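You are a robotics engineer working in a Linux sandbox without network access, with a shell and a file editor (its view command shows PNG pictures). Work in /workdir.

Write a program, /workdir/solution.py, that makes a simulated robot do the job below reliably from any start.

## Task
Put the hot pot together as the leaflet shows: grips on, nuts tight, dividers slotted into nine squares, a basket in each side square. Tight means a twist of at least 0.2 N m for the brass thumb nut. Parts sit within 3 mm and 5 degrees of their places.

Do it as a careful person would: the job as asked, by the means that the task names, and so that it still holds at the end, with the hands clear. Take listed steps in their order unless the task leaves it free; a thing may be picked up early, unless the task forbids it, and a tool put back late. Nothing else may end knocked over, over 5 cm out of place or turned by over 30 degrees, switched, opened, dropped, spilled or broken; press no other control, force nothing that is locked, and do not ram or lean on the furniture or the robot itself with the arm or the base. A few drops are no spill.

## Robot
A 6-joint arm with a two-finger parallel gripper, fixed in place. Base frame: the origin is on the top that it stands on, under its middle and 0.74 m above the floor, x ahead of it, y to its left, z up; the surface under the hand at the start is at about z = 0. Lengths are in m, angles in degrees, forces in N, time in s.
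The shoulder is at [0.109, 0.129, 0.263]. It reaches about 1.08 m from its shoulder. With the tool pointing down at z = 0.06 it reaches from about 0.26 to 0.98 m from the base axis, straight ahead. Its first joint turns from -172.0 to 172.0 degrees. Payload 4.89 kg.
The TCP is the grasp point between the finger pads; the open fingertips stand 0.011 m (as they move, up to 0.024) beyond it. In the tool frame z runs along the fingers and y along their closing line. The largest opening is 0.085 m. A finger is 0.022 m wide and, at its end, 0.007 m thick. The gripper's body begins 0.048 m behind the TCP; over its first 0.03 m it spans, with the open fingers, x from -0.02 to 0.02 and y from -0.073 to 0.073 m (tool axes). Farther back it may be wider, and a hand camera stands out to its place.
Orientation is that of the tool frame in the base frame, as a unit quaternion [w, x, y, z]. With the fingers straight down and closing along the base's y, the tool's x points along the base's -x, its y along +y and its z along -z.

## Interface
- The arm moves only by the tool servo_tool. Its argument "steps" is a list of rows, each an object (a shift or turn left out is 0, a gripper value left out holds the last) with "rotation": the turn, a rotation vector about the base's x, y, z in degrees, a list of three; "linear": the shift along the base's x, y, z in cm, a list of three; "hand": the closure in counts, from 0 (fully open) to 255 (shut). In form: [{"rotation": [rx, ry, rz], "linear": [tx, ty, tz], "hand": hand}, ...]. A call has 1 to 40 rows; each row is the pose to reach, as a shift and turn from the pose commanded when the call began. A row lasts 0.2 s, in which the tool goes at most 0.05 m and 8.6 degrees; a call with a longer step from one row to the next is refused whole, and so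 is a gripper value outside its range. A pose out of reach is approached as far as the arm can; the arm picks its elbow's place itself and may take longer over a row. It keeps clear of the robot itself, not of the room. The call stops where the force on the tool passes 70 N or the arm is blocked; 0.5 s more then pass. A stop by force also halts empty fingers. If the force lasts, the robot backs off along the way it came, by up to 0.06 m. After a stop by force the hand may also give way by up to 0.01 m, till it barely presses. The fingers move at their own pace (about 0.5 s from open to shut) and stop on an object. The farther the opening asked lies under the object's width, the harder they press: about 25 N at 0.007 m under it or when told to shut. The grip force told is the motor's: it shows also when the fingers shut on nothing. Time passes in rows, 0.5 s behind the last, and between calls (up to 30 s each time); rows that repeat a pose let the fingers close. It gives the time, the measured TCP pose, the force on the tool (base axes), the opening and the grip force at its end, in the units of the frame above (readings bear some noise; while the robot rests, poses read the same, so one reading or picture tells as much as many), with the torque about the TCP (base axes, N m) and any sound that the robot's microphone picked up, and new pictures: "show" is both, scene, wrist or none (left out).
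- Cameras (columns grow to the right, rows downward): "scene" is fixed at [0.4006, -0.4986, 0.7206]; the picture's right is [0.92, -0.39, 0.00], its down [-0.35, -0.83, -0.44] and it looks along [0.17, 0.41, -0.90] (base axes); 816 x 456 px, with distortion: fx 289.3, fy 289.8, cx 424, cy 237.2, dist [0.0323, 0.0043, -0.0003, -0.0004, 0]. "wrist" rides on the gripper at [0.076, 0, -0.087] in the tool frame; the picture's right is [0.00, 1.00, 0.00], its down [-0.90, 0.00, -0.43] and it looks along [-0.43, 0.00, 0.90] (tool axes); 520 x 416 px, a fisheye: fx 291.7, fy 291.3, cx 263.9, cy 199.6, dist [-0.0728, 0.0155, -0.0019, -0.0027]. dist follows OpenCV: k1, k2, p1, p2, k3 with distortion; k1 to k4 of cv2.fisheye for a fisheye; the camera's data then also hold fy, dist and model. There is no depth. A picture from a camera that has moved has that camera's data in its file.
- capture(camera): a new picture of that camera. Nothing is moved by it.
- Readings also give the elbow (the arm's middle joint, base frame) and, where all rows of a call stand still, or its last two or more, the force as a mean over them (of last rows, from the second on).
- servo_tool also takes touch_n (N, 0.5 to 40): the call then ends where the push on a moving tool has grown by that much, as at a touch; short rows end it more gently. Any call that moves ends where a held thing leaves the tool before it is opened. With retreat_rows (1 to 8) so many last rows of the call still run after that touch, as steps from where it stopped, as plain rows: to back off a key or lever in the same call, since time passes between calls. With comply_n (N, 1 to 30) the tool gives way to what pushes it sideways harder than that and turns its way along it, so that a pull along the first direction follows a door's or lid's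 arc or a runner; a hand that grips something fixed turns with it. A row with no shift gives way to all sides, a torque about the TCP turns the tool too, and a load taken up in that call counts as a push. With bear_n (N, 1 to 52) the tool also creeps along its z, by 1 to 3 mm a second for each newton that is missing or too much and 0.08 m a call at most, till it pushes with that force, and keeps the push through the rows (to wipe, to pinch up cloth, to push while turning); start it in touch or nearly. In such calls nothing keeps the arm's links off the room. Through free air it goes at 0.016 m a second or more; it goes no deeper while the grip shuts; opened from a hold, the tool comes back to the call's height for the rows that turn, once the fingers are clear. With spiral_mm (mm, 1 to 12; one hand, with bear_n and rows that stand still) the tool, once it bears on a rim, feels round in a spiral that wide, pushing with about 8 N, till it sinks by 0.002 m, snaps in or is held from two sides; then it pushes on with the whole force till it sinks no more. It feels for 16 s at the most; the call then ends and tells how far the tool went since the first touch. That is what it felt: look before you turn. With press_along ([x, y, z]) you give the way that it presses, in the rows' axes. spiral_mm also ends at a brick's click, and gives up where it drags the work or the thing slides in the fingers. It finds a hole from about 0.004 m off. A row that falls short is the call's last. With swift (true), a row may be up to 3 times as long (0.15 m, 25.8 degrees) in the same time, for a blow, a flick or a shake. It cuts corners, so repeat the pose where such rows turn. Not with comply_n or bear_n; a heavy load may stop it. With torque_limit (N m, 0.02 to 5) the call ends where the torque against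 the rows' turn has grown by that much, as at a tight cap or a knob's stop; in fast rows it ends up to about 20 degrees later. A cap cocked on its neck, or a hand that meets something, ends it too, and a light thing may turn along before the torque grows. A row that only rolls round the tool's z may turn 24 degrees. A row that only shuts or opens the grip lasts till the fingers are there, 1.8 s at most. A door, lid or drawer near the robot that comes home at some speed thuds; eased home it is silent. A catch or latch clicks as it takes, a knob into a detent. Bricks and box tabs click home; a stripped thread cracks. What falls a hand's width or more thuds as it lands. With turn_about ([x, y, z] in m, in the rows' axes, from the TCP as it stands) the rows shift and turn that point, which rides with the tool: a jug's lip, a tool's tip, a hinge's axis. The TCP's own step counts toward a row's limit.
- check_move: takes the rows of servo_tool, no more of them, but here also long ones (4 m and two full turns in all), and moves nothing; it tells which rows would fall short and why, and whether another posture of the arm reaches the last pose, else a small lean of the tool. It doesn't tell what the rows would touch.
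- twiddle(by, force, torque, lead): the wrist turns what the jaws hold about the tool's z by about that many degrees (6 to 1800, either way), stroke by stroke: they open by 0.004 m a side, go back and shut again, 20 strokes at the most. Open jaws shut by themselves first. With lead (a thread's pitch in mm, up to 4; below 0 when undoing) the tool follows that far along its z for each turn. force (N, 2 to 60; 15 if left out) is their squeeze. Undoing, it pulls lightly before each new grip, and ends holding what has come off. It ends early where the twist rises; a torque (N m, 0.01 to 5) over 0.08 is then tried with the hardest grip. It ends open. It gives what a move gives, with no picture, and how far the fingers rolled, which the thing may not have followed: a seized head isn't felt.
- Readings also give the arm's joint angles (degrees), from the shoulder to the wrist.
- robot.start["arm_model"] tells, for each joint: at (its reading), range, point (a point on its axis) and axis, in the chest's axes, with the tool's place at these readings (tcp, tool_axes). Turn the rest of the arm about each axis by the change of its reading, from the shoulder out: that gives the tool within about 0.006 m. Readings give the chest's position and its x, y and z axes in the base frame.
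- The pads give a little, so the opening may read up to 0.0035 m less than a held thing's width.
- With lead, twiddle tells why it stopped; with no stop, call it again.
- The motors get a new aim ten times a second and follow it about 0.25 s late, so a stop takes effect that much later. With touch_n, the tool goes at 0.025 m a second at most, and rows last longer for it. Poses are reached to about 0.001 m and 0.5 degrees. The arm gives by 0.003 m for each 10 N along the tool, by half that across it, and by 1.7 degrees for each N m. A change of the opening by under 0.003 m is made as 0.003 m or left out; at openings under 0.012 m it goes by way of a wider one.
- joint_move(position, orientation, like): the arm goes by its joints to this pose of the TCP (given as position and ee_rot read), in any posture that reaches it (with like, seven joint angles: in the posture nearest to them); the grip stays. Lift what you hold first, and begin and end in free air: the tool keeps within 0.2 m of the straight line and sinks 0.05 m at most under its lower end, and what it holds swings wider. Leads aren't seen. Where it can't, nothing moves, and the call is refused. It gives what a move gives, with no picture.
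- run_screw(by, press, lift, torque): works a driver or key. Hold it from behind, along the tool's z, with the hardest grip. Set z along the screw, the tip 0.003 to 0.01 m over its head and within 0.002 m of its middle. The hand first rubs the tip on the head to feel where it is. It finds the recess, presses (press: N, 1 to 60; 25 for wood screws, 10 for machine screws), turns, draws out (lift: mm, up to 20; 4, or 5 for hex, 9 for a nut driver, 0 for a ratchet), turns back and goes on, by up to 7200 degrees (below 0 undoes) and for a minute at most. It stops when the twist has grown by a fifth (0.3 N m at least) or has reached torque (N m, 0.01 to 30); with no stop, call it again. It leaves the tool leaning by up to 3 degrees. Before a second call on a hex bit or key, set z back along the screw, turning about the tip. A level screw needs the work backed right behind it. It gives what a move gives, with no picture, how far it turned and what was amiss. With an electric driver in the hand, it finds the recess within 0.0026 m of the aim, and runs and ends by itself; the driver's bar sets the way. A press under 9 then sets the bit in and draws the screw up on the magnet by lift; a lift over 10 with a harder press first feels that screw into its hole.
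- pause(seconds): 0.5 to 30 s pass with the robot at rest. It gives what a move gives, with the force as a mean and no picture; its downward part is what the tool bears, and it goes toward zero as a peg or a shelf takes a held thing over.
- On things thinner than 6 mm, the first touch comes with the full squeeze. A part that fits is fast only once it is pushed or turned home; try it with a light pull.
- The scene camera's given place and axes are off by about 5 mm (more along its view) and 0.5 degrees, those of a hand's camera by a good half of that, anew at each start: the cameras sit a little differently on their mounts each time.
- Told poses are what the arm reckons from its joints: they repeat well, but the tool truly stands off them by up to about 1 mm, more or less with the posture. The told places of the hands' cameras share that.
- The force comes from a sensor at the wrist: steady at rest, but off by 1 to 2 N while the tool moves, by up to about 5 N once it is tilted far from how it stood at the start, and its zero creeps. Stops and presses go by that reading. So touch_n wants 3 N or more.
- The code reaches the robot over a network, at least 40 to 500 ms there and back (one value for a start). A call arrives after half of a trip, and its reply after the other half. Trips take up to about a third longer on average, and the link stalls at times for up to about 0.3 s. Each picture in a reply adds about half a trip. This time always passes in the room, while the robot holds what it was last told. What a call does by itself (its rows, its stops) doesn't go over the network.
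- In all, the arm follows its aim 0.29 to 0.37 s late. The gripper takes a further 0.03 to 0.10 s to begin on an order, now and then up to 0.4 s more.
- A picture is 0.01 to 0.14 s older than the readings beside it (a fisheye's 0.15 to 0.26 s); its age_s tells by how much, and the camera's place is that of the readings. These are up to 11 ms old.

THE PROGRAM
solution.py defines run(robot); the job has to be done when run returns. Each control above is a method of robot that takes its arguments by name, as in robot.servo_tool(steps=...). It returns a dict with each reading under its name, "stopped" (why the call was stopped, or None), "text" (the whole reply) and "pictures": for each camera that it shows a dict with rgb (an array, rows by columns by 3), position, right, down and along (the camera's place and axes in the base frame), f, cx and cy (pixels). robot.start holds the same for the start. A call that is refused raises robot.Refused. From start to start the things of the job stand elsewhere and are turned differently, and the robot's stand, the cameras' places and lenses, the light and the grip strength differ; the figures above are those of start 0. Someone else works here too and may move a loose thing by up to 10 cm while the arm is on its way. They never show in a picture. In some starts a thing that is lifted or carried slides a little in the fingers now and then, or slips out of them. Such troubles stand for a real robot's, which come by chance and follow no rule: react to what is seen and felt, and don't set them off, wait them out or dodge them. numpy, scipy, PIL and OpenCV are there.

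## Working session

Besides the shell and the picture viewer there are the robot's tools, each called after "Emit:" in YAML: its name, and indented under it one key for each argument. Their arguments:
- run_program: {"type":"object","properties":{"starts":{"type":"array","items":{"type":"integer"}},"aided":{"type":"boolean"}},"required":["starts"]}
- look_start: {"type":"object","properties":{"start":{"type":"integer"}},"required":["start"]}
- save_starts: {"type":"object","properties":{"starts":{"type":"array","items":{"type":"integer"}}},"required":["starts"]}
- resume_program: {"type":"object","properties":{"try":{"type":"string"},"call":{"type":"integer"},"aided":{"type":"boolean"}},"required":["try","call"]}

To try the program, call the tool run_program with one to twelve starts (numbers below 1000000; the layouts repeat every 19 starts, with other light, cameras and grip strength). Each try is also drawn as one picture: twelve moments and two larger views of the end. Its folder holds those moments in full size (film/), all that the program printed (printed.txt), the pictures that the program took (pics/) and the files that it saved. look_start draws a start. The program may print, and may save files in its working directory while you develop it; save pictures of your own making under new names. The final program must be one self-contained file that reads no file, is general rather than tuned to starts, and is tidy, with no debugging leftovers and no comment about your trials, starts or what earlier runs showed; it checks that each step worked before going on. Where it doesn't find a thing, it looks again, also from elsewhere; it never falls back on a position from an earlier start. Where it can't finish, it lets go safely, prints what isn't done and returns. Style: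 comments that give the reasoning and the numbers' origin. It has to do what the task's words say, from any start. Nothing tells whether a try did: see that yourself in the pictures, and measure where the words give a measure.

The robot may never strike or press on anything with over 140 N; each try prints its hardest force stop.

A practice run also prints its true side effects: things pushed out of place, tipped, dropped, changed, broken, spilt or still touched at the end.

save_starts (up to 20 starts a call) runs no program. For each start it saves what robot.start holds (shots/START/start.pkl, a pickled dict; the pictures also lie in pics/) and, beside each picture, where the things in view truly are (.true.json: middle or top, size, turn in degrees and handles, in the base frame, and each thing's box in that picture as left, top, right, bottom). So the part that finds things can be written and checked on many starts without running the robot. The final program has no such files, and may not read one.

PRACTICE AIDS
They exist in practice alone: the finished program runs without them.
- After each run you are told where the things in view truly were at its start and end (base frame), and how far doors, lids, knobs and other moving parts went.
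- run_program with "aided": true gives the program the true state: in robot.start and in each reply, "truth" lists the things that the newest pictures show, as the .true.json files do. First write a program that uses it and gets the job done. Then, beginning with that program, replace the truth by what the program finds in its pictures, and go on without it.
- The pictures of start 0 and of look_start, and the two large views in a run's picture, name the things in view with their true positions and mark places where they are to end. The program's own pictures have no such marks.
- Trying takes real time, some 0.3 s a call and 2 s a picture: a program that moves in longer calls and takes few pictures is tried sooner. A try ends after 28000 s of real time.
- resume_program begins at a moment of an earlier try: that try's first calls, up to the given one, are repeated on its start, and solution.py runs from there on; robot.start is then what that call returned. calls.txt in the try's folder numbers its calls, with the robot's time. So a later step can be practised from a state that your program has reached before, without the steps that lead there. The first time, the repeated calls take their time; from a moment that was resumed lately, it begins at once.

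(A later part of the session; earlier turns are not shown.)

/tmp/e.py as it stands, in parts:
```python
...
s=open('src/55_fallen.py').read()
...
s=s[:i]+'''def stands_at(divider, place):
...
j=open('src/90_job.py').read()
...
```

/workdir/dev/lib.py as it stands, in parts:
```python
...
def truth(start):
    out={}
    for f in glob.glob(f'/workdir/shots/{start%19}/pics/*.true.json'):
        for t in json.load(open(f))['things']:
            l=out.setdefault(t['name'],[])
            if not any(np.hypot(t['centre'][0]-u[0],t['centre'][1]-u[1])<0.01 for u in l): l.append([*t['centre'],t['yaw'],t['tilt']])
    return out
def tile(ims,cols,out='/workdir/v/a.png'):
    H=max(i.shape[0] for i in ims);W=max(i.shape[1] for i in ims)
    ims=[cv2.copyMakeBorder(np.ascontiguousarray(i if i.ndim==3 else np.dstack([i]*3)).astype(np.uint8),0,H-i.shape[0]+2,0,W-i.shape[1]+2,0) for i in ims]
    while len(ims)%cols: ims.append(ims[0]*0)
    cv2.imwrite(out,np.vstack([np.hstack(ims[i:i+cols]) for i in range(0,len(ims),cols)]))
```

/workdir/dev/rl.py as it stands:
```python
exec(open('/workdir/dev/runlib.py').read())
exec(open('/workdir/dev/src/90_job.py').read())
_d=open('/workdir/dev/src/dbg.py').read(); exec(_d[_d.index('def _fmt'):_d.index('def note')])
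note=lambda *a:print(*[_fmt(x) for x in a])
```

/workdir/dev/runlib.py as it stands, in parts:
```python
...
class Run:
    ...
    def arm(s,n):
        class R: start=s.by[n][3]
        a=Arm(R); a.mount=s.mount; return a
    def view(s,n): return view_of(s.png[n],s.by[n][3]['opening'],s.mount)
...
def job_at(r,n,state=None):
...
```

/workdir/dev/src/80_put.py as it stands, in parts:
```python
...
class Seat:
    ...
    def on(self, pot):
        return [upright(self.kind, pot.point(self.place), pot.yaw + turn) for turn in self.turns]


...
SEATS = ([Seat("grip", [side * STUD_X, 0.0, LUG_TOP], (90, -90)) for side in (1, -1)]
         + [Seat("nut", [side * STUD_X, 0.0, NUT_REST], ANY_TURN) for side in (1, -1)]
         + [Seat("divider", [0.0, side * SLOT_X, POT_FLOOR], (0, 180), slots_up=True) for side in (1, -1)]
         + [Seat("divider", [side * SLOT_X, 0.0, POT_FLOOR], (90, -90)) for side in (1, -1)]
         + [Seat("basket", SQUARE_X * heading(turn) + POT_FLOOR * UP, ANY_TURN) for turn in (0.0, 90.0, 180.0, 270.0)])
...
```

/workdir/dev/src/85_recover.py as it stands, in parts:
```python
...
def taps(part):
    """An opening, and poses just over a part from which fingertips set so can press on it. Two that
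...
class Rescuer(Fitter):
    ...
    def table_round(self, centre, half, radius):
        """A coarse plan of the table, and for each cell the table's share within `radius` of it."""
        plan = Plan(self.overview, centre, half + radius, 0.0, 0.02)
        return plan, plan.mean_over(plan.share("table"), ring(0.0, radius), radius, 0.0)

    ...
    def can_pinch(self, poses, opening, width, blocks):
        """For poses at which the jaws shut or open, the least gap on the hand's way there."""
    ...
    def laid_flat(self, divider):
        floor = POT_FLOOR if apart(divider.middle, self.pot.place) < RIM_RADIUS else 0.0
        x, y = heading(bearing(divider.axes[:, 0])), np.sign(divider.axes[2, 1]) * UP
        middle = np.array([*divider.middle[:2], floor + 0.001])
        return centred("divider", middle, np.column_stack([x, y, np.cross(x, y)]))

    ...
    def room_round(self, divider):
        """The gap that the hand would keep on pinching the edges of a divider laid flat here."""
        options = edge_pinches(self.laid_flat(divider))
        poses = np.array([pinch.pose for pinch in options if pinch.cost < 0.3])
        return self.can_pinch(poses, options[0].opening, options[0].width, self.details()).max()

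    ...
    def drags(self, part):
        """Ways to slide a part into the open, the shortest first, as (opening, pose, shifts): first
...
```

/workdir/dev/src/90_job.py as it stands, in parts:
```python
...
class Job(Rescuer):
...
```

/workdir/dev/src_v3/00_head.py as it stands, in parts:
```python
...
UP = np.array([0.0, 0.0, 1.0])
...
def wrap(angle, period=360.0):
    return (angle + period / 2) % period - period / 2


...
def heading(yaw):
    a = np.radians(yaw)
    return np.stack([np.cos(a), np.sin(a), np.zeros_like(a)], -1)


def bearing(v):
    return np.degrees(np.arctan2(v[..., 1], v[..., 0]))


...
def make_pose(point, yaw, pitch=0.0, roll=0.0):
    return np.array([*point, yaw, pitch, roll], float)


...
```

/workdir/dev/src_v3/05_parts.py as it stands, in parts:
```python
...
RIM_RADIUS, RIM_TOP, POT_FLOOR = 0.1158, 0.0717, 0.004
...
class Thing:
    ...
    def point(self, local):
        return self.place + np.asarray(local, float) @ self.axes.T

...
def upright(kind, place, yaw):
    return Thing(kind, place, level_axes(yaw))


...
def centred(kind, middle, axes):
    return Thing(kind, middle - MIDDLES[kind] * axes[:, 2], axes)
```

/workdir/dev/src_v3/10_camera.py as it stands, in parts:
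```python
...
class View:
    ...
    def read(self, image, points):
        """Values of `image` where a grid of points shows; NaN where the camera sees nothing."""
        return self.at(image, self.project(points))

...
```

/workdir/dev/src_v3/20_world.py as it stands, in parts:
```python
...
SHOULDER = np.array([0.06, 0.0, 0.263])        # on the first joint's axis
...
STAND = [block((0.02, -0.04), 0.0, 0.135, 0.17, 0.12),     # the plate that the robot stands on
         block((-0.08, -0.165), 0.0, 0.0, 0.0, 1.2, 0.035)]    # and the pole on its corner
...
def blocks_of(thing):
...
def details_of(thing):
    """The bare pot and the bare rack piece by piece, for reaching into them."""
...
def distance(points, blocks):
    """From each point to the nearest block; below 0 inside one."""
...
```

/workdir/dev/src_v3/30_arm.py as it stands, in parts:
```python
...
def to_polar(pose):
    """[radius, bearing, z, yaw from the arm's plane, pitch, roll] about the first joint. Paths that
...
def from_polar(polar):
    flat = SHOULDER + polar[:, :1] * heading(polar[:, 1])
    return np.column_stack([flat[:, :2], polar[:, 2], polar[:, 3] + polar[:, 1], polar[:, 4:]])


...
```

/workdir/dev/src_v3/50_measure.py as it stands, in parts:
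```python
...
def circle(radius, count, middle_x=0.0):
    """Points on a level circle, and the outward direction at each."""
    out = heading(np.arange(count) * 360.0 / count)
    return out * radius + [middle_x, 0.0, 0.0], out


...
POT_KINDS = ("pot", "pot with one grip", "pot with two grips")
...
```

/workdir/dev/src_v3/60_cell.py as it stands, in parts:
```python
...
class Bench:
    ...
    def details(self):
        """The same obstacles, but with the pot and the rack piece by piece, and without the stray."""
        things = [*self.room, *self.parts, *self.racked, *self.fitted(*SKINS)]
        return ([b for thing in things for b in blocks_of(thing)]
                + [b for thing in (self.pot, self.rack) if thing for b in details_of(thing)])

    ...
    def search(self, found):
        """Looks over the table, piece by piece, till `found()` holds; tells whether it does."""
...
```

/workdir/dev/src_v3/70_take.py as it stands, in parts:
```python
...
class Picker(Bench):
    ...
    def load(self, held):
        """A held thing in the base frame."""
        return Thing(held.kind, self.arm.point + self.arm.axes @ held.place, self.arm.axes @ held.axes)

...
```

View /workdir/v/a.png

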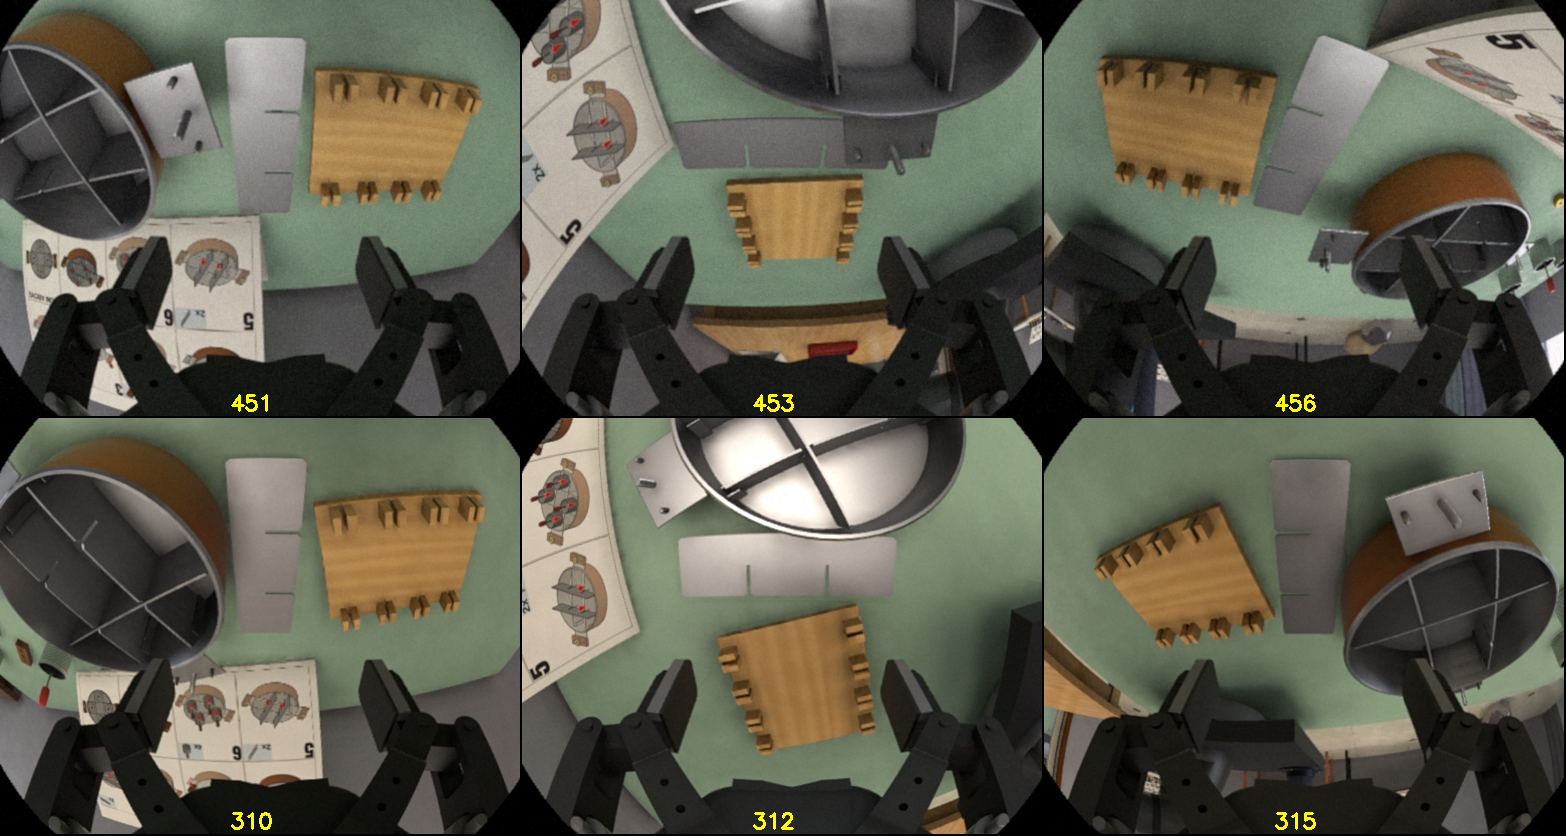

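```bash
cd /workdir/dev; sed -n 80,150p src/20_world.py; cat > /tmp/c.py <<'E'
exec(open('rl.py').read())
for run,n in (('064_start9',279),('064_start12',235)):
    r=Run(run); j,part=job_at(r,n); flat=j.laid_flat(part)
    note(run,'pot',j.pot,'rack',j.rack,'mid',flat.middle,bearing(flat.axes[:,0]),'room',j.room_round(flat))
    blocks=[b for b in j.details() if distance(flat.middle,[b])<0.45]
    for b in blocks: print('  ',np.round(b,3),round(distance(flat.skin,[b]).min(),4))
    opening,poses=taps(flat); print('taps',j.can_pinch(np.array(poses),opening,opening,blocks).round(3))
    t=time.time(); print([(p.round(3),s[17].round(3),s[-1].round(3)) for o,p,s in itertools.islice(j.drags(flat),2)],time.time()-t)
E
python /tmp/c.py; grep -h -B1 ' pinch .* 0.058 ' ../runs/06[0-3]_*/log.txt | grep STOP | cut -c1-120 | head -20
```

```text
    if thing.kind.startswith("pot"):
        return [block(place, yaw, 0.0, 0.0, RIM_TOP, RIM_RADIUS)] + [
            block(thing.point([x, 0, 0]), yaw, *GRIP_HALF[::-1], NUT_TOP) for x in (STUD_X, -STUD_X)]
    foot = place[2]
    shapes = {"rack": [(0.0, 0.0, RACK_TOP, 0.125)],
              "divider": [(DIVIDER_HALF, 0.001, foot + DIVIDER_HEIGHT, 0.0)],
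              "grip": [(*GRIP_HALF, foot + GRIP_HEIGHT, 0.0, foot)],
              "nut": [(0.0, 0.0, foot + NUT_HEIGHT, NUT_RADIUS, foot)],
              "basket": [(0.0, 0.0, foot + BASKET_RIM, BASKET_RADIUS), (0.0, 0.0, foot + KNOB_TOP, KNOB_RADIUS)]}
    return [block(place, yaw, *shape) for shape in shapes[thing.kind]]


def details_of(thing):
    """The bare pot and the bare rack piece by piece, for reaching into them."""
    def both(x, y, *shape):
        return [block(thing.point([side * x, y, 0.0]), thing.yaw, *shape) for side in (1, -1)]

    if thing.kind == "rack":
        posts = [b for y in RACK_SLOTS for b in both(0.06, y, 0.008, 0.009, RACK_POSTS)]
        return [block(thing.place, thing.yaw, 0.07, 0.08, RACK_TOP - DIVIDER_HEIGHT), *posts]
    wall = [block(thing.point((RIM_RADIUS - 0.0035) * heading(turn)), thing.yaw + turn, 0.0033, 0.01, RIM_TOP)
            for turn in np.arange(0.0, 360.0, 10.0)]
    guides = [b for y in (SLOT_X, -SLOT_X) for b in both(0.098, y, 0.007, 0.004, 0.06)]
    lugs = both(LUG_END - 0.023, 0.0, 0.023, LUG_HALF_WIDTH, LUG_TOP, 0.0, LUG_TOP - 0.004)
    studs = both(STUD_X, 0.0, 0.0, 0.0, STUD_TOP, 0.003, LUG_TOP)
    return [block(thing.place, 0.0, 0.0, 0.0, POT_FLOOR, 0.11), *wall, *guides, *lugs, *studs]


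def block_round(part):
    """One obstacle round a part that lies any way up."""
    axis = part.axes[:, 2 if part.kind == "basket" else 0]
    axes = level_axes(bearing(axis))
    low, high = (part.skin @ axes).min(0), (part.skin @ axes).max(0)
    return block(axes @ (low + high) / 2, bearing(axis), *(high - low)[:2] / 2, high[2])


def load_balls(held):
    """Balls that cover a held thing, whose place and axes are given in the tool's."""
    local = {"grip": [(x, 0.0, 0.014, 0.015) for x in (-0.028, 0.0, 0.028)],
             "nut": [(0.0, 0.0, 0.013, 0.014)],
             "basket": [(0.0, 0.0, 0.026, 0.032)],
             "divider": [(x, 0.0, z, 0.016) for x in np.linspace(-0.09, 0.09, 7) for z in (0.015, 0.043)]}[held.kind]
    return np.array([[*held.point(ball[:3]), ball[3]] for ball in local])


def distance(points, blocks):
    """From each point to the nearest block; below 0 inside one."""
    x, y, yaw, half_x, half_y, top, rounding, bottom = np.array(blocks).T
    dx, dy = points[..., :1] - x, points[..., 1:2] - y
    c, s = np.cos(np.radians(yaw)), np.sin(np.radians(yaw))
    u, v = np.abs(dx * c + dy * s) - half_x, np.abs(dy * c - dx * s) - half_y
    flat = np.hypot(np.maximum(u, 0), np.maximum(v, 0)) + np.minimum(np.maximum(u, v), 0) - rounding
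    over = np.maximum(points[..., 2:] - top, bottom - points[..., 2:])
    return (np.hypot(np.maximum(flat, 0), np.maximum(over, 0))
            + np.minimum(np.maximum(flat, over), 0)).min(-1)


def clearance(poses, balls, blocks, overreach=0.0):
    """For each pose, the least gap from the hand (with its load) and the arm to the obstacles,
    the shoulder's own housing among them; a pose out of reach gets -1."""
    spare, swing, links = posture(poses)
    centres = poses[:, None, :3] + np.einsum("nij,mj->nmi", tool_axes(poses), balls[:, :3])
    housing = np.linalg.norm(centres - SHOULDER - SIDE_OFFSET * heading(swing + 90.0)[:, None], axis=-1) - 0.10
    hand = np.minimum(distance(centres, blocks + STAND + COLUMN), housing) - balls[:, 3]
    things = distance(links, blocks) - LINK_CORNERS if blocks else np.inf
    arm = np.minimum(np.minimum(distance(links, STAND), links[..., 2]), things) - LINK_RADII
    # The fingertips are meant to come down to the table, the rest of the hand is not.
    table = np.where(balls[:, 2] < -0.015, centres[..., 2] - balls[:, 3], np.inf)
    return np.where(spare < -overreach, -1.0, np.min([hand.min(1), arm.min(1), table.min(1)], axis=0))


064_start9 pot pot[532.1,-150.5,0.0 yaw -220.27 tilt 0.0,0.0] rack rack[357.3,110.7,0.0 yaw 43.50 tilt 0.0,0.0] mid [0.447  0.0258 0.001 ] -140.4 room 0.002627
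   [ 0.746  0.003 45.     0.098  0.22   0.027  0.    -1.   ] -0.0038
   [ 0.752  0.009 45.     0.089  0.22   0.053  0.    -1.   ] 0.0118
   [ 0.758  0.015 45.     0.081  0.22   0.08   0.    -1.   ] 0.0283
   [ 0.763  0.021 45.     0.073  0.22   0.106  0.    -1.   ] 0.0445
   [ 0.769  0.027 45.     0.064  0.22   0.132  0.    -1.   ] 0.0608
   [ 0.775  0.032 45.     0.056  0.22   0.159  0.    -1.   ] 0.0772
   [ 0.781  0.038 45.     0.048  0.22   0.186  0.    -1.   ] 0.0937
   [ 0.787  0.044 45.     0.04   0.22   0.212  0.    -1.   ] 0.1101
   [ 0.793  0.05  45.     0.032  0.22   0.239  0.    -1.   ] 0.1266
   [ 0.798  0.056 45.     0.023  0.22   0.265  0.    -1.   ] 0.143
   [ 1.564  0.822 45.     1.01   3.     3.     0.    -1.   ] 0.2376
   [ 0.417 -0.302  0.     0.04   0.014  0.014  0.     0.   ] 0.226
   [ 0.647 -0.329 42.     0.04   0.014  0.014  0.     0.   ] 0.3559
   [ 0.752 -0.231  0.     0.     0.     0.014  0.012  0.   ] 0.3506
   [   0.421   -0.056 -130.274    0.04     0.014    0.072    0.       0.058] 0.057
   [   0.644   -0.245 -130.274    0.04     0.014    0.072    0.       0.058] 0.2897
   [   0.421   -0.056 -220.274    0.       0.       0.092    0.012    0.078] 0.0767
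   [   0.644   -0.245 -220.274    0.       0.       0.092    0.012    0.078] 0.3022
   [   0.509   -0.178 -220.274    0.103    0.001    0.062    0.      -1.   ] 0.066
   [   0.555   -0.123 -220.274    0.103    0.001    0.062    0.      -1.   ] 0.0534
   [   0.505   -0.127 -130.274    0.103    0.001    0.062    0.      -1.   ] 0.1066
   [ 0.532 -0.151  0.     0.     0.     0.004  0.11  -1.   ] 0.0511
   [   0.446   -0.078 -220.274    0.003    0.01     0.072    0.      -1.   ] 0.0457
   [   0.435   -0.094 -210.274    0.003    0.01     0.072    0.      -1.   ] 0.0493
   [   0.427   -0.112 -200.274    0.003    0.01     0.072    0.      -1.   ] 0.0562
   [   0.422   -0.131 -190.274    0.003    0.01     0.072    0.      -1.   ] 0.0672
   [   0.42    -0.15  -180.274    0.003    0.01     0.072    0.      -1.   ] 0.0835
   [   0.421   -0.17  -170.274    0.003    0.01     0.072    0.      -1.   ] 0.1026
   [   0.426   -0.188 -160.274    0.003    0.01     0.072    0.      -1.   ] 0.1225
   [   0.435   -0.206 -150.274    0.003    0.01     0.072    0.      -1.   ] 0.1415
   [   0.446   -0.222 -140.274    0.003    0.01     0.072    0.      -1.   ] 0.1603
   [   0.46    -0.236 -130.274    0.003    0.01     0.072    0.      -1.   ] 0.1785
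   [   0.476   -0.248 -120.274    0.003    0.01     0.072    0.      -1.   ] 0.1957
   [   0.493   -0.256 -110.274    0.003    0.01     0.072    0.      -1.   ] 0.2116
   [   0.512   -0.261 -100.274    0.003    0.01     0.072    0.      -1.   ] 0.2263
   [  0.532  -0.263 -90.274   0.003   0.01    0.072   0.     -1.   ] 0.2393
   [  0.551  -0.261 -80.274   0.003   0.01    0.072   0.     -1.   ] 0.2508
   [  0.57   -0.256 -70.274   0.003   0.01    0.072   0.     -1.   ] 0.2602
   [  0.588  -0.248 -60.274   0.003   0.01    0.072   0.     -1.   ] 0.2668
   [  0.604  -0.237 -50.274   0.003   0.01    0.072   0.     -1.   ] 0.2701
   [  0.618  -0.223 -40.274   0.003   0.01    0.072   0.     -1.   ] 0.2667
   [  0.629  -0.207 -30.274   0.003   0.01    0.072   0.     -1.   ] 0.2601
   [  0.637  -0.189 -20.274   0.003   0.01    0.072   0.     -1.   ] 0.2504
   [  0.643  -0.171 -10.274   0.003   0.01    0.072   0.     -1.   ] 0.238
   [ 0.644 -0.151 -0.274  0.003  0.01   0.072  0.    -1.   ] 0.2233
   [ 0.643 -0.132  9.726  0.003  0.01   0.072  0.    -1.   ] 0.2067
   [ 0.638 -0.113 19.726  0.003  0.01   0.072  0.    -1.   ] 0.1888
   [ 0.63  -0.095 29.726  0.003  0.01   0.072  0.    -1.   ] 0.1699
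   [ 0.618 -0.079 39.726  0.003  0.01   0.072  0.    -1.   ] 0.1508
   [ 0.605 -0.065 49.726  0.003  0.01   0.072  0.    -1.   ] 0.1309
   [ 0.589 -0.054 59.726  0.003  0.01   0.072  0.    -1.   ] 0.112
   [ 0.571 -0.045 69.726  0.003  0.01   0.072  0.    -1.   ] 0.0945
   [ 0.552 -0.04  79.726  0.003  0.01   0.072  0.    -1.   ] 0.079
   [ 0.533 -0.038 89.726  0.003  0.01   0.072  0.    -1.   ] 0.0662
   [ 0.513 -0.04  99.726  0.003  0.01   0.072  0.    -1.   ] 0.056
   [  0.494  -0.045 109.726   0.003   0.01    0.072   0.     -1.   ] 0.0491
   [  0.476  -0.053 119.726   0.003   0.01    0.072   0.     -1.   ] 0.0456
   [  0.46   -0.064 129.726   0.003   0.01    0.072   0.     -1.   ] 0.0455
   [   0.434   -0.115 -220.274    0.007    0.004    0.06     0.      -1.   ] 0.0635
   [   0.584   -0.241 -220.274    0.007    0.004    0.06     0.      -1.   ] 0.2563
   [   0.481   -0.06  -220.274    0.007    0.004    0.06     0.      -1.   ] 0.0507
   [   0.63    -0.186 -220.274    0.007    0.004    0.06     0.      -1.   ] 0.2437
   [   0.428   -0.062 -220.274    0.023    0.033    0.058    0.       0.054] 0.053
   [   0.637   -0.239 -220.274    0.023    0.033    0.058    0.       0.054] 0.2727
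   [   0.421   -0.056 -220.274    0.       0.       0.084    0.003    0.058] 0.0588
   [   0.644   -0.245 -220.274    0.       0.       0.084    0.003    0.058] 0.3072
   [ 0.357  0.111 43.5    0.07   0.08   0.01   0.    -1.   ] 0.0094
   [ 0.442  0.108 43.5    0.008  0.009  0.028  0.    -1.   ] 0.0284
   [ 0.355  0.026 43.5    0.008  0.009  0.028  0.    -1.   ] 0.0204
   [ 0.415  0.137 43.5    0.008  0.009  0.028  0.    -1.   ] 0.0684
   [ 0.328  0.055 43.5    0.008  0.009  0.028  0.    -1.   ] 0.0601
   [ 0.387  0.166 43.5    0.008  0.009  0.028  0.    -1.   ] 0.1081
   [ 0.3    0.084 43.5    0.008  0.009  0.028  0.    -1.   ] 0.0999
   [ 0.359  0.195 43.5    0.008  0.009  0.028  0.    -1.   ] 0.148
   [ 0.272  0.113 43.5    0.008  0.009  0.028  0.    -1.   ] 0.1399
taps [ 0.007  0.007  0.012  0.012  0.01   0.01  -0.011 -0.011  0.01   0.01   0.01   0.013  0.003  0.008 -0.018 -0.018  0.011  0.011 -0.012  0.018  0.002  0.003 -0.02  -0.02  -0.004 -0.004 -0.02   0.005]
[] 24.10664129257202
064_start12 pot pot[297.4,-411.3,-0.0 yaw 15.74 tilt 0.0,0.0] rack rack[361.8,-145.4,0.0 yaw 3.00 tilt 0.0,0.0] mid [ 0.3536 -0.2764  0.001 ] 168.3 room -0.01332
   [ 0.61  -0.457  0.     0.098  0.22   0.027  0.    -1.   ] 0.052
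   [ 0.618 -0.457  0.     0.089  0.22   0.053  0.    -1.   ] 0.0685
   [ 0.626 -0.457  0.     0.081  0.22   0.08   0.    -1.   ] 0.085
   [ 0.635 -0.457  0.     0.073  0.22   0.106  0.    -1.   ] 0.1015
   [ 0.643 -0.457  0.     0.064  0.22   0.132  0.    -1.   ] 0.118
   [ 0.651 -0.457  0.     0.056  0.22   0.159  0.    -1.   ] 0.1345
   [ 0.659 -0.457  0.     0.048  0.22   0.186  0.    -1.   ] 0.151
   [ 0.668 -0.457  0.     0.04   0.22   0.212  0.    -1.   ] 0.1675
   [ 0.676 -0.457  0.     0.032  0.22   0.239  0.    -1.   ] 0.184
   [ 0.684 -0.457  0.     0.023  0.22   0.265  0.    -1.   ] 0.2005
   [ 1.737 -0.457  0.     1.01   3.     3.     0.    -1.   ] 0.267
   [ 0.254 -0.635  0.     0.     0.     0.051  0.027 -1.   ] 0.315
   [ 0.254 -0.635  0.     0.     0.     0.111  0.008 -1.   ] 0.3344
   [ 0.431 -0.63   0.     0.     0.     0.051  0.027 -1.   ] 0.2773
   [ 0.431 -0.63   0.     0.     0.     0.111  0.008 -1.   ] 0.2967
   [   0.438   -0.372 -254.26     0.04     0.014    0.072    0.       0.058] 0.0573
   [   0.157   -0.451 -254.26     0.04     0.014    0.072    0.       0.058] 0.1626
   [ 0.438 -0.372 15.74   0.     0.     0.092  0.012  0.078] 0.084
   [ 0.157 -0.451 15.74   0.     0.     0.092  0.012  0.078] 0.193
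   [ 0.288 -0.377 15.74   0.103  0.001  0.062  0.    -1.   ] 0.0343
   [ 0.307 -0.446 15.74   0.103  0.001  0.062  0.    -1.   ] 0.0981
   [   0.332   -0.402 -254.26     0.103    0.001    0.062    0.      -1.   ] 0.0063
   [ 0.297 -0.411  0.     0.     0.     0.004  0.11  -1.   ] 0.0045
   [ 0.406 -0.381 15.74   0.003  0.01   0.072  0.    -1.   ] 0.0524
   [ 0.399 -0.363 25.74   0.003  0.01   0.072  0.    -1.   ] 0.0365
   [ 0.389 -0.346 35.74   0.003  0.01   0.072  0.    -1.   ] 0.0226
   [ 0.376 -0.331 45.74   0.003  0.01   0.072  0.    -1.   ] 0.0118
   [ 0.361 -0.319 55.74   0.003  0.01   0.072  0.    -1.   ] 0.0046
   [ 0.344 -0.309 65.74   0.003  0.01   0.072  0.    -1.   ] 0.0011
   [ 0.325 -0.302 75.74   0.003  0.01   0.072  0.    -1.   ] -0.0011
   [ 0.306 -0.299 85.74   0.003  0.01   0.072  0.    -1.   ] -0.0012
   [ 0.286 -0.3   95.74   0.003  0.01   0.072  0.    -1.   ] 0.0015
   [  0.267  -0.303 105.74    0.003   0.01    0.072   0.     -1.   ] 0.0074
   [  0.249  -0.31  115.74    0.003   0.01    0.072   0.     -1.   ] 0.0169
   [  0.232  -0.32  125.74    0.003   0.01    0.072   0.     -1.   ] 0.0291
   [  0.217  -0.333 135.74    0.003   0.01    0.072   0.     -1.   ] 0.0469
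   [  0.205  -0.348 145.74    0.003   0.01    0.072   0.     -1.   ] 0.0668
   [  0.195  -0.365 155.74    0.003   0.01    0.072   0.     -1.   ] 0.086
   [  0.189  -0.384 165.74    0.003   0.01    0.072   0.     -1.   ] 0.105
   [  0.185  -0.403 175.74    0.003   0.01    0.072   0.     -1.   ] 0.1235
   [  0.186  -0.423 185.74    0.003   0.01    0.072   0.     -1.   ] 0.1412
   [  0.189  -0.442 195.74    0.003   0.01    0.072   0.     -1.   ] 0.158
   [  0.196  -0.46  205.74    0.003   0.01    0.072   0.     -1.   ] 0.1737
   [  0.206  -0.477 215.74    0.003   0.01    0.072   0.     -1.   ] 0.1881
   [  0.219  -0.492 225.74    0.003   0.01    0.072   0.     -1.   ] 0.201
   [  0.234  -0.504 235.74    0.003   0.01    0.072   0.     -1.   ] 0.2113
   [  0.251  -0.514 245.74    0.003   0.01    0.072   0.     -1.   ] 0.2187
   [  0.27   -0.52  255.74    0.003   0.01    0.072   0.     -1.   ] 0.2229
   [  0.289  -0.523 265.74    0.003   0.01    0.072   0.     -1.   ] 0.2213
   [  0.309  -0.523 275.74    0.003   0.01    0.072   0.     -1.   ] 0.2155
   [  0.328  -0.519 285.74    0.003   0.01    0.072   0.     -1.   ] 0.2066
   [  0.346  -0.512 295.74    0.003   0.01    0.072   0.     -1.   ] 0.195
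   [  0.363  -0.502 305.74    0.003   0.01    0.072   0.     -1.   ] 0.1809
   [  0.378  -0.49  315.74    0.003   0.01    0.072   0.     -1.   ] 0.1648
   [  0.39   -0.475 325.74    0.003   0.01    0.072   0.     -1.   ] 0.1471
   [  0.4    -0.457 335.74    0.003   0.01    0.072   0.     -1.   ] 0.1284
   [  0.406  -0.439 345.74    0.003   0.01    0.072   0.     -1.   ] 0.1094
   [  0.409  -0.42  355.74    0.003   0.01    0.072   0.     -1.   ] 0.0896
   [  0.409  -0.4   365.74    0.003   0.01    0.072   0.     -1.   ] 0.0704
   [ 0.382 -0.35  15.74   0.007  0.004  0.06   0.    -1.   ] 0.0307
   [ 0.193 -0.403 15.74   0.007  0.004  0.06   0.    -1.   ] 0.1232
   [ 0.402 -0.419 15.74   0.007  0.004  0.06   0.    -1.   ] 0.0945
   [ 0.213 -0.473 15.74   0.007  0.004  0.06   0.    -1.   ] 0.1848
   [ 0.429 -0.374 15.74   0.023  0.033  0.058  0.     0.054] 0.0544
   [ 0.166 -0.448 15.74   0.023  0.033  0.058  0.     0.054] 0.1532
   [ 0.438 -0.372 15.74   0.     0.     0.084  0.003  0.058] 0.0721
   [ 0.157 -0.451 15.74   0.     0.     0.084  0.003  0.058] 0.1952
   [ 0.362 -0.145  3.     0.07   0.08   0.01   0.    -1.   ] 0.0062
   [ 0.425 -0.202  3.     0.008  0.009  0.028  0.    -1.   ] 0.0476
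   [ 0.305 -0.208  3.     0.008  0.009  0.028  0.    -1.   ] 0.0172
   [ 0.423 -0.162  3.     0.008  0.009  0.028  0.    -1.   ] 0.0862
   [ 0.303 -0.169  3.     0.008  0.009  0.028  0.    -1.   ] 0.0557
   [ 0.421 -0.122  3.     0.008  0.009  0.028  0.    -1.   ] 0.1249
   [ 0.301 -0.129  3.     0.008  0.009  0.028  0.    -1.   ] 0.0944
   [ 0.419 -0.082  3.     0.008  0.009  0.028  0.    -1.   ] 0.1635
   [ 0.299 -0.089  3.     0.008  0.009  0.028  0.    -1.   ] 0.1331
taps [ 0.009  0.009 -0.018 -0.018  0.011  0.011 -0.021 -0.021  0.009  0.009 -0.015 -0.015  0.009  0.009 -0.019 -0.019  0.012  0.012 -0.009 -0.009  0.008  0.008 -0.014 -0.014  0.014  0.001 -0.015 -0.015]
[] 2.7306506633758545
[397 1235.0]   STOP servo_tool stopped in row 5: touch (0.4277 -0.127 0.0194) (0.1 0 1) 0.0663
[434 1333.3]   STOP servo_tool stopped in row 6: touch (0.5309 -0.0743 0.0191) (-0.5 1.2 1) 0.066
[469 1422.9]   STOP servo_tool stopped in row 6: touch (0.5202 -0.0807 0.0194) (-0.3 1 1.5) 0.066
[512 1549.9]   STOP servo_tool stopped in row 6: touch (0.5253 -0.0729 0.0192) (-1 1.4 1.7) 0.066
[373 941.3]   STOP servo_tool stopped in row 6: touch (0.5241 -0.0734 0.0192) (0.3 -0.7 0.8) 0.0664
[645 1644.8]   STOP servo_tool stopped in row 6: touch (0.479 -0.0754 0.0193) (-0.3 0.3 1.1) 0.0664
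[731 1885.7]   STOP servo_tool stopped in row 8: touch (0.1948 -0.406 0.0193) (0.6 0.5 0.7) 0.0661
[316 830.4]   STOP servo_tool stopped in row 7: touch (0.5598 0.0613 0.019) (-0.3 0.7 0.7) 0.0665
[233 611.7]   STOP servo_tool stopped in row 7: touch (0.3734 -0.4652 0.0195) (1 0.5 1.5) 0.0664
```

```bash
cd /workdir/dev; cat > /tmp/s.py <<'E'
import glob,re
rows=[]
for f in sorted(glob.glob('/workdir/runs/0*/log.txt')):
    L=open(f).read().split('\n'); run=f.split('/')[3]
    if int(run[:3])<40: continue
    kind=None
    for i,l in enumerate(L):
        m=re.search(r'\] == (\w+)',l)
        if m: kind=m.group(1)
        if 'TROUBLE it slipped' in l and kind=='divider':
            inj='INJECTED' in L[i-1]
            loc=next((k for k in L[i:] if ' located ' in k),'')
            nxt=[]
            for k in L[i+1:]:
                if 'dragged' in k: nxt.append('drag')
                if ' stage ' in k: nxt.append('s'+k.split('stage ')[1][0])
                if 'TROUBLE' in k: nxt.append('T:'+k.split('TROUBLE ')[1][4:16])
                if ' grasp divider' in k: nxt.append('OK'); break
            m=re.search(r'divider\[([-\d.]+),([-\d.]+),([-\d.]+) .*\] ([\d.]+)',loc)
            print(run,'inj' if inj else 'real',m and (m.group(3),m.group(4)),' '.join(nxt)[:90])
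E
python /tmp/s.py | grep real | cut -c1-130; python /tmp/s.py | grep -c inj; sed -n 1,187p src/60_cell.py
```

```text
040_start62 real ('1.6', '89.99') s1 T:lipped out o s1 s0 OK
040_start62 real ('1.7', '89.65') s1 s0 OK
044_start1 real ('2.0', '90.03') s1 s0 OK
044_start1 real ('72.1', '90.19') s0 OK
044_start9 real ('1.1', '89.12') s1 s0 OK
044_start9 real ('0.9', '89.36') s1 s0 OK
045_start15 real ('9.7', '0.9186') OK
053_start7 real ('40.7', '83.74') s0 OK
053_start7 real ('9.1', '2.342') OK
055_start69 real ('8.8', '2.222') OK
056_start81 real ('9.3', '0.7296') OK
056_start89 real ('1.3', '90.04') drag drag s1 s0 OK
056_start89 real ('8.0', '0.6879') OK
060_start91 real ('9.5', '1.348') OK
060_start96 real ('8.4', '92.04') drag s2 s2 s2 T:lipped out o s1 T:pot is not w T:pot is not w T:pot is not w T:pot is not 
060_start96 real ('1.9', '89.75') s1 T:pot is not w T:pot is not w T:pot is not w T:pot is not w T:pot is not w T:pot is not
060_start99 real ('10.2', '1.636') OK
061_start105 real ('9.3', '0.7093') OK
062_start118 real ('3.3', '1.469') T:divider is n T:divider is n T:divider is n T:divider is n OK
063_start1 real ('8.3', '1.358') OK
063_start1 real ('44.1', '85.37') s0 T:jaws shut to s1 s0 OK
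063_start1 real ('71.8', '89.85') s1 s0 OK
063_start1 real ('12.9', '100.8') drag drag s1 s0 OK
063_start9 real ('11.1', '2.987') OK
064_start12 real ('1.6', '89.43') T:hand cannot  T:hand cannot  T:hand cannot  T:hand cannot  T:hand cannot  T:hand cannot  
064_start5 real ('6.6', '90.02') s1 s0 OK
064_start9 real ('9.4', '1.747') OK
064_start9 real ('1.8', '90.08') s1 T:jaws shut to s1 T:jaws shut to s1 T:jaws shut to s1 T:jaws shut to s1 T:jaws shut to 
18
# ---------------------------------------------------------------------------------- the bench

CAMERA = np.array([0.076, 0.0, -0.087])        # the hand camera in the tool's axes
OVER_ALL = 0.40                                # a TCP height that clears even the leaflet
OVER_PARTS = KNOB_TOP + 0.02                   # what travels lower may meet a basket that was moved
TURNS = np.array([0, 20, -20, 45, -45, 90, -90, 135, -135, 180])    # to try, the smallest first


class Bench:
    """What is known of the things on the table, and moving and looking among them."""

    def __init__(self, robot):
        self.robot = robot
        self.arm = Arm(robot)
        self.pot = self.rack = None
        self.room = []             # the leaflet and the wall behind it
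        self.overview = []         # the first pictures of the table
        self.parts = []            # grips, nuts and baskets that stand on the table
        self.racked = []           # the dividers in the rack
        self.emptied = None        # the grasp with which the last one was taken from there
        self.filled = []           # the pot's seats that have their parts
        self.lost = None           # a spot near which a part has gone astray
        self.stray = None          # that part, any way up, once it has been seen
        self.dragged = np.zeros(3)  # how far the rack was pulled from its place
        self.held = None           # in the tool's axes

    def fitted(self, *kinds):
        return [seat.on(self.pot)[0] for seat in self.filled if seat.kind in kinds]

    def blocks(self, but=()):
        things = [self.pot, self.rack, *self.room, *self.parts, *self.fitted("basket")]
        return ([b for thing in things if thing and thing not in but for b in blocks_of(thing)]
                + ([block_round(self.stray)] if self.stray and self.stray not in but else []))

    def details(self):
        """The same obstacles, but with the pot and the rack piece by piece, and without the stray."""
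        things = [*self.room, *self.parts, *self.racked, *self.fitted(*SKINS)]
        return ([b for thing in things for b in blocks_of(thing)]
                + [b for thing in (self.pot, self.rack) if thing for b in details_of(thing)])

    def balls(self):
        hand = hand_balls(self.arm.opening)
        return np.vstack([hand, load_balls(self.held)]) if self.held else hand

    def way(self, start, goal, balls):
        hang = max((balls[:, 3] - balls[:, :3] @ tool_axes(pose)[2]).max() for pose in (start, goal))
        return route(start, goal, balls, self.blocks(), OVER_PARTS + hang)

    def travel(self, goals):
        """Goes to the first of these poses that the arm can get to; returns its index."""
        goals, balls, stops = np.array(goals), self.balls(), 0
        for index in np.flatnonzero(clearance(goals, balls, self.blocks()) > 0.002):
            rows = self.way(self.arm.pose, goals[index], balls)
            if rows is None:
                continue
            try:
                self.arm.follow(rows)
                return index
            except Stuck as stuck:
                note('STUCK', stuck)  #DBG
                stops += 1
                if stops > 1 or "out of reach" not in str(stuck):
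                    raise
        raise NoWay("the arm has no free way there")

    def look_at(self, target, away, yaws=None, tilts=(0, 15, 30, 45), high=10.0):
        """A picture of a point from `away`, with the first of these tilts and yaws that the arm
        can get to. The camera looks 25 degrees ahead of the fingers, which hide the picture's
        lower half; so the target is put `high` degrees above the picture's middle."""
        goals = []
        for tilt, yaw in itertools.product(tilts, self.arm.pose[3] + TURNS if yaws is None else yaws):
            pose = make_pose(target, yaw, tilt + high - 25.0)
            sight = heading(yaw) * math.sin(math.radians(tilt)) - UP * math.cos(math.radians(tilt))
            goals.append(shifted(pose, -away * sight - tool_axes(pose) @ CAMERA))
        self.travel(goals)
        return self.arm.look()

    def look_round(self, point):
        """Four pictures from above a point, which show the table to about 0.55 m round it."""
        swing = posture(make_pose(point, 0.0)[None])[1][0]
        views = []
        for turn in (-135, -45, 45, 135):
            with contextlib.suppress(NoWay):
                self.travel([make_pose(point, swing + turn)])
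                views.append(self.arm.look())
        return views or [self.arm.look()]

    def rise(self):
        """Goes up from the start pose. Far round to its right, the arm also has to swing forward
        to get its elbow past the pole."""
        start = to_polar(self.arm.pose)
        for swing in range(0, 45, 5):
            rows = polar_path([start, above(start + [0, swing, 0, 0, 0, 0], OVER_ALL)])
            if is_free(rows, self.arm.pose, self.balls(), [], 0.015):
                self.arm.follow(rows)
                return

    def survey(self):
        """Finds the pot, the leaflet and the parts, and the true mount of the hand camera."""
        self.rise()
        self.arm.jaws(0.085)
        views = self.find_pot()
        self.see_room(views)

        # Pictures from two heights tell the camera's shift on its mount from its tilt, and those
        # with the pot far to one side tell its roll. As told, the camera is 3 mm off, and the
        # grips' holes have 0.6 mm of play. The room to stand aside is along the leaflet.
        facing = self.room[0].yaw if self.room else bearing(self.pot.place)
        stations = [(turn, side) for turn, sides in ((0, (-1, 0, 1)), (180, (1, 0, -1))) for side in sides]
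        for turn, side in stations:
            spot = self.pot.point([0, 0, 0.06]) + 0.2 * side * heading(facing + 90.0)
            with contextlib.suppress(NoWay):           # the other stations will do
                views.append(self.look_at(spot, 0.28, facing + turn + TURNS, (15, 0, 30)))
        self.pot, share, self.arm.mount = fit(views, self.pot, ON_TABLE, (12, 6, 3, 2), calibrate=True)
        note('calib', self.pot, share, self.arm.mount[:3] * 1e3, np.degrees(self.arm.mount[3:]), *self.room)  #DBG
        self.arm.find_bias()
        note('bias', self.arm.bias * 1e3)  #DBG
        if share < 0.45:
            raise Trouble("the pot's outline does not fit the pictures")
        self.overview = views
        self.see_room(views)
        self.update_parts(views, self.pot.place, 0.62)

    def see_room(self, views):
        for _, place, yaw in spot_leaflets(views, self.pot.place)[:1]:
            leaflet = upright("leaflet", place, yaw)
            self.room = [leaflet, spot_wall(views, leaflet)]

    def find_pot(self):
        """From above, a pot scores about 0.75 and other things about 0.3; from afar they are closer.
        The arm only moves over a sure one, or else over the best that it saw from where it started."""
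        room = (SHOULDER, 0.9)
        found = spot_pots([View(self.robot.capture(camera="scene")["pictures"]["scene"])], *room)
        if not found or found[0][0] < 0.55:
            found = sorted(found + spot_pots(self.look_round(self.arm.point), *room), key=lambda f: -f[0])
        for _, place, _ in found[:4]:
            views = self.look_round(place + OVER_ALL * UP)
            for score, place, yaw in spot_pots(views, place, 0.35)[:1]:
                note('pot', score, found[0][0])  #DBG
                if score > 0.45:
                    self.pot = upright("pot", place, yaw)
                    return views
        raise Trouble("the pot was not found")

    def update_parts(self, views, centre, half):
        """Takes over what these pictures show within `half` of a point, and forgets things that
        they ought to show there but do not."""
        def in_sight(thing):
            top = thing.point([0, 0, PATCHES[thing.kind][1]])[None, None]
            return apart(thing.place, centre) < half - 0.01 and any(
                np.isfinite(view.read(view.rgb[..., 0], top)).all() for view in views)

        fixed = [b for thing in (self.pot, *self.room) for b in blocks_of(thing)]
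        if not self.rack or apart(self.rack.place, centre) < half:
            # Its dividers hide much of the rack, so its colour gives its place only within 4 cm.
            for _, place, _ in spot_parts(views, "rack", centre, half, fixed)[:1]:
                if not self.rack or apart(place, self.rack.place) > 0.05:
                    self.rack = upright("rack", place, self.rack.yaw if self.rack else 0.0)
        if self.rack:
            fixed.append(block(self.rack.place, 0.0, 0.0, 0.0, RACK_TOP, 0.1))
        for kind in LOOSE_KINDS:
            elsewhere = [part.point(BODIES[kind])
                         for part in (*self.fitted(kind), self.stray) if part and part.kind == kind]
            found = spot_parts([view.without(elsewhere) for view in views], kind, centre, half, fixed)
            note('spot', kind, [(round(s, 2), *p[:2].round(3).tolist(), int(y)) for s, p, y in found])  #DBG
            seen = [upright(kind, place, yaw) for _, place, yaw in found]
            self.parts = seen + [part for part in self.parts if part.kind != kind or not (
                in_sight(part) or any(apart(part.place, other.place) < 0.025 for other in seen))]
        note('rack', self.rack)  #DBG

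    def table_pieces(self):
        """Spots round the pot from which, together, the whole table within reach shows."""
        spots = [self.pot.point(radius * heading(turn + 45 * radius))
                 for radius, turn in itertools.product((0.25, 0.5), range(0, 360, 45))]
        blocks = STAND + [b for thing in self.room for b in blocks_of(thing)]
        return [spot for spot in spots if distance(spot, blocks) > 0.03 and apart(spot, SHOULDER) < 1.05]

    def search(self, found):
        """Looks over the table, piece by piece, till `found()` holds; tells whether it does."""
        for spot in self.table_pieces():
            if found():
                break
            with contextlib.suppress(NoWay):           # the other pieces overlap this one
                self.update_parts([self.look_at(spot, 0.38)], spot, 0.25)
        return found()
```

```bash
cd /workdir/dev; cat > mc.py <<'E'
exec(open('/workdir/dev/rl.py').read())
_note=note; note=lambda *a:None
def layout_job(start,stage):
    r=Run(str(start)); L=open(f'/workdir/runs/{r.run}/log.txt').read().split('\n')
    def things(l): return [upright(k.strip(),np.array([x,y,0],float)*1e-3,float(yaw)) for k,x,y,z,yaw in re.findall(r'([a-z ]+)\[([-\d.]+),([-\d.]+),([-\d.]+) yaw ([-\d.]+)',l)]
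    c=next(l for l in L if ' calib ' in l); n=int(c.split()[0][1:]); T=things(c.split('calib')[1])
    class R: start=r.by[n][3]
    j=Job(R); j.arm.mount=r.mount; j.pot=T[0]; j.pot.kind=POT_KINDS[2]; j.room=T[1:]
    D=[l for l in L if '] divider divider[' in l]; D=[things(l.split('] divider ')[1])[0] for l in D if l.split()[0]==D[0].split()[0]]
    for d in D: d.place[2]=0.01
    j.rack=upright('rack',np.mean([d.place for d in D],0)*[1,1,0],D[0].yaw)
    j.overview=[r.view(k) for k in r.png if k<=n]
    j.parts=[upright('basket',[t[0],t[1],0],0) for t in truth(start).get('dipping basket',[])]
    j.filled=list(SEATS[:4+stage]); j.all=D
    return j
def landings(j,rng,count):
    out=[]
    while len(out)<count:
        stage=rng.integers(4); k=rng.permutation(len(j.all)); src=j.all[k[0]]
        j.filled=list(SEATS[:4+stage]); j.racked=[j.all[i] for i in k[1:4-stage]]
        seat=SEATS[4+stage].on(j.pot)[0]; t=rng.uniform(0,1)
        a,b=to_polar(make_pose(src.place,0)),to_polar(make_pose(seat.place,0))
        p=from_polar((a+t*(b-a))[None])[0][:3]*[1,1,0]+np.r_[rng.normal(0,0.03,2),0.001]
        yaw=src.yaw+t*wrap(seat.yaw-src.yaw,180.0)+rng.normal(0,10)
        low=[b for b in j.details()+STAND if b[7]<0.002]+blocks_of(j.pot)[:1]
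        def flat(p,yaw): x=heading(yaw); return centred('divider',p,np.column_stack([x,UP,np.cross(x,UP)]))
        tries=[(0,0,0)]+sorted([tuple(v) for v in rng.uniform(-1,1,(150,3))*[0.035,0.035,15]],key=lambda v:math.hypot(v[0],v[1],v[2]*0.0015))
        for dx,dy,dt in tries:
            d=flat(p+[dx,dy,0],yaw+dt)
            if distance(d.skin,low).min()>0: out.append((stage,list(j.racked),d)); break
    return out
STARTS=list(range(108,127))
E
cat > /tmp/m.py <<'E'
exec(open('/workdir/dev/mc.py').read())
k=int(sys.argv[1]); res=[]
for s in STARTS[k::2]:
    j=layout_job(s,0); rng=np.random.default_rng(s); line=''
    for stage,racked,d in landings(j,rng,12):
        j.filled=list(SEATS[:4+stage]); j.racked=racked; j.stray=d
        room=j.room_round(d); t=time.time()
        c='.' if room>=0.012 else ('d' if next(j.drags(d),None) else ('m' if room>0.004 else 'X'))
        line+=c; res.append((s,stage,[(x.place,x.axes) for x in racked],d.place,d.axes,room,c))
    print(s%19,line,'gap %.0f'%(1e3*(distance(j.pot.place,details_of(j.rack)[:1])-RIM_RADIUS)),flush=True)
pickle.dump(res,open(f'/workdir/dev/mc{k}.pkl','wb'))
E
(OMP_NUM_THREADS=1 timeout 560 python /tmp/m.py 0 > /tmp/m0.txt 2>&1 &  OMP_NUM_THREADS=1 timeout 560 python /tmp/m.py 1 > /tmp/m1.txt 2>&1; wait); cat /tmp/m0.txt /tmp/m1.txt | sort -n
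```

```text
0 Xdddddddd.dd gap 78
1 XddXddXdddXd gap 115
2 ddddddd.ddd. gap 168
3 dXXXmddXXddX gap 101
4 .XXdXddddXXd gap 131
5 dddddddddddd gap 88
6 dXXdXXXdmXXX gap 88
7 ddddddXddddd gap 107
8 dddd.dddXddd gap 78
9 XXXXXXXXXXXX gap 115
10 dd.ddddd.ddd gap 83
11 dddddddddddX gap 61
12 XXXXXXXXXXXX gap 67
13 ddd.dddddddd gap 117
14 XdXdddddXddd gap 119
15 XXXXXXXdXXXX gap 121
16 dd.dddd.dd.d gap 138
17 mX.XX.XXmXXX gap 124
18 dXXXXXdddXdX gap 88
```

```bash
cd /workdir/dev; cat >> mc.py <<'E'
def load_cases(): return sorted(sum((pickle.load(open(f'/workdir/dev/mc{k}.pkl','rb')) for k in (0,1)),[]),key=lambda c:c[0]%19)
def set_case(j,c):
    j.filled=list(SEATS[:4+c[1]]); j.racked=[Thing('divider',p,a) for p,a in c[2]]; j.stray=Thing('divider',c[3],c[4]); return j.stray
def draw_plan(j,things,label,centre=None,S=480,half=0.42):
    centre=(j.pot.place+j.rack.place)/2 if centre is None else centre
    g=np.linspace(-half,half,S); X,Y=np.meshgrid(g,-g); P=np.stack([X+centre[0],Y+centre[1],0*X+0.001],-1)
    im=np.full((S,S,3),255,np.uint8)
    plan,table=j.table_round(centre,half,0.06)
    px=lambda p:tuple(np.round([(p[0]-centre[0]+half)/2/half*S,(half-p[1]+centre[1])/2/half*S]).astype(int))
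    for p in plan.points[table>0.4]: cv2.circle(im,px(p),7,(215,240,215),-1)
    for b in j.details()+STAND:
        if b[3]>0.9: b=list(b)
        sub=P[::2,::2].copy(); sub[...,2]=max(b[7],0)+0.001
        m=cv2.resize((distance(sub,[b])<0.001).astype(np.uint8),(S,S),interpolation=0)>0
        im[m]=np.minimum(im[m],max(40,220-int(b[5]*1500)))
    for t,col in things:
        cv2.polylines(im,[np.array([px(p) for p in t.point([[-.103,0,0],[.103,0,0],[.103,0,.058],[-.103,0,.058]])],np.int32)],True,col,1,cv2.LINE_AA)
    cv2.circle(im,px(SHOULDER),4,(255,0,0),-1); cv2.putText(im,label,(5,20),0,0.7,(0,0,200),2); return im
E
cat > /tmp/v.py <<'E'
exec(open('/workdir/dev/mc.py').read())
C=load_cases(); ims=[]
for lay in (9,12,15,17,6,18,3,4,1):
    cs=[c for c in C if c[0]%19==lay]; j=layout_job(cs[0][0],0)
    ims.append(draw_plan(j,[(Thing('divider',c[3],c[4]),(0,0,255) if c[6] in 'Xm' else (0,140,0)) for c in cs],str(lay)))
tile(ims,3)
E
python /tmp/v.py
```

```text
(no output)
```

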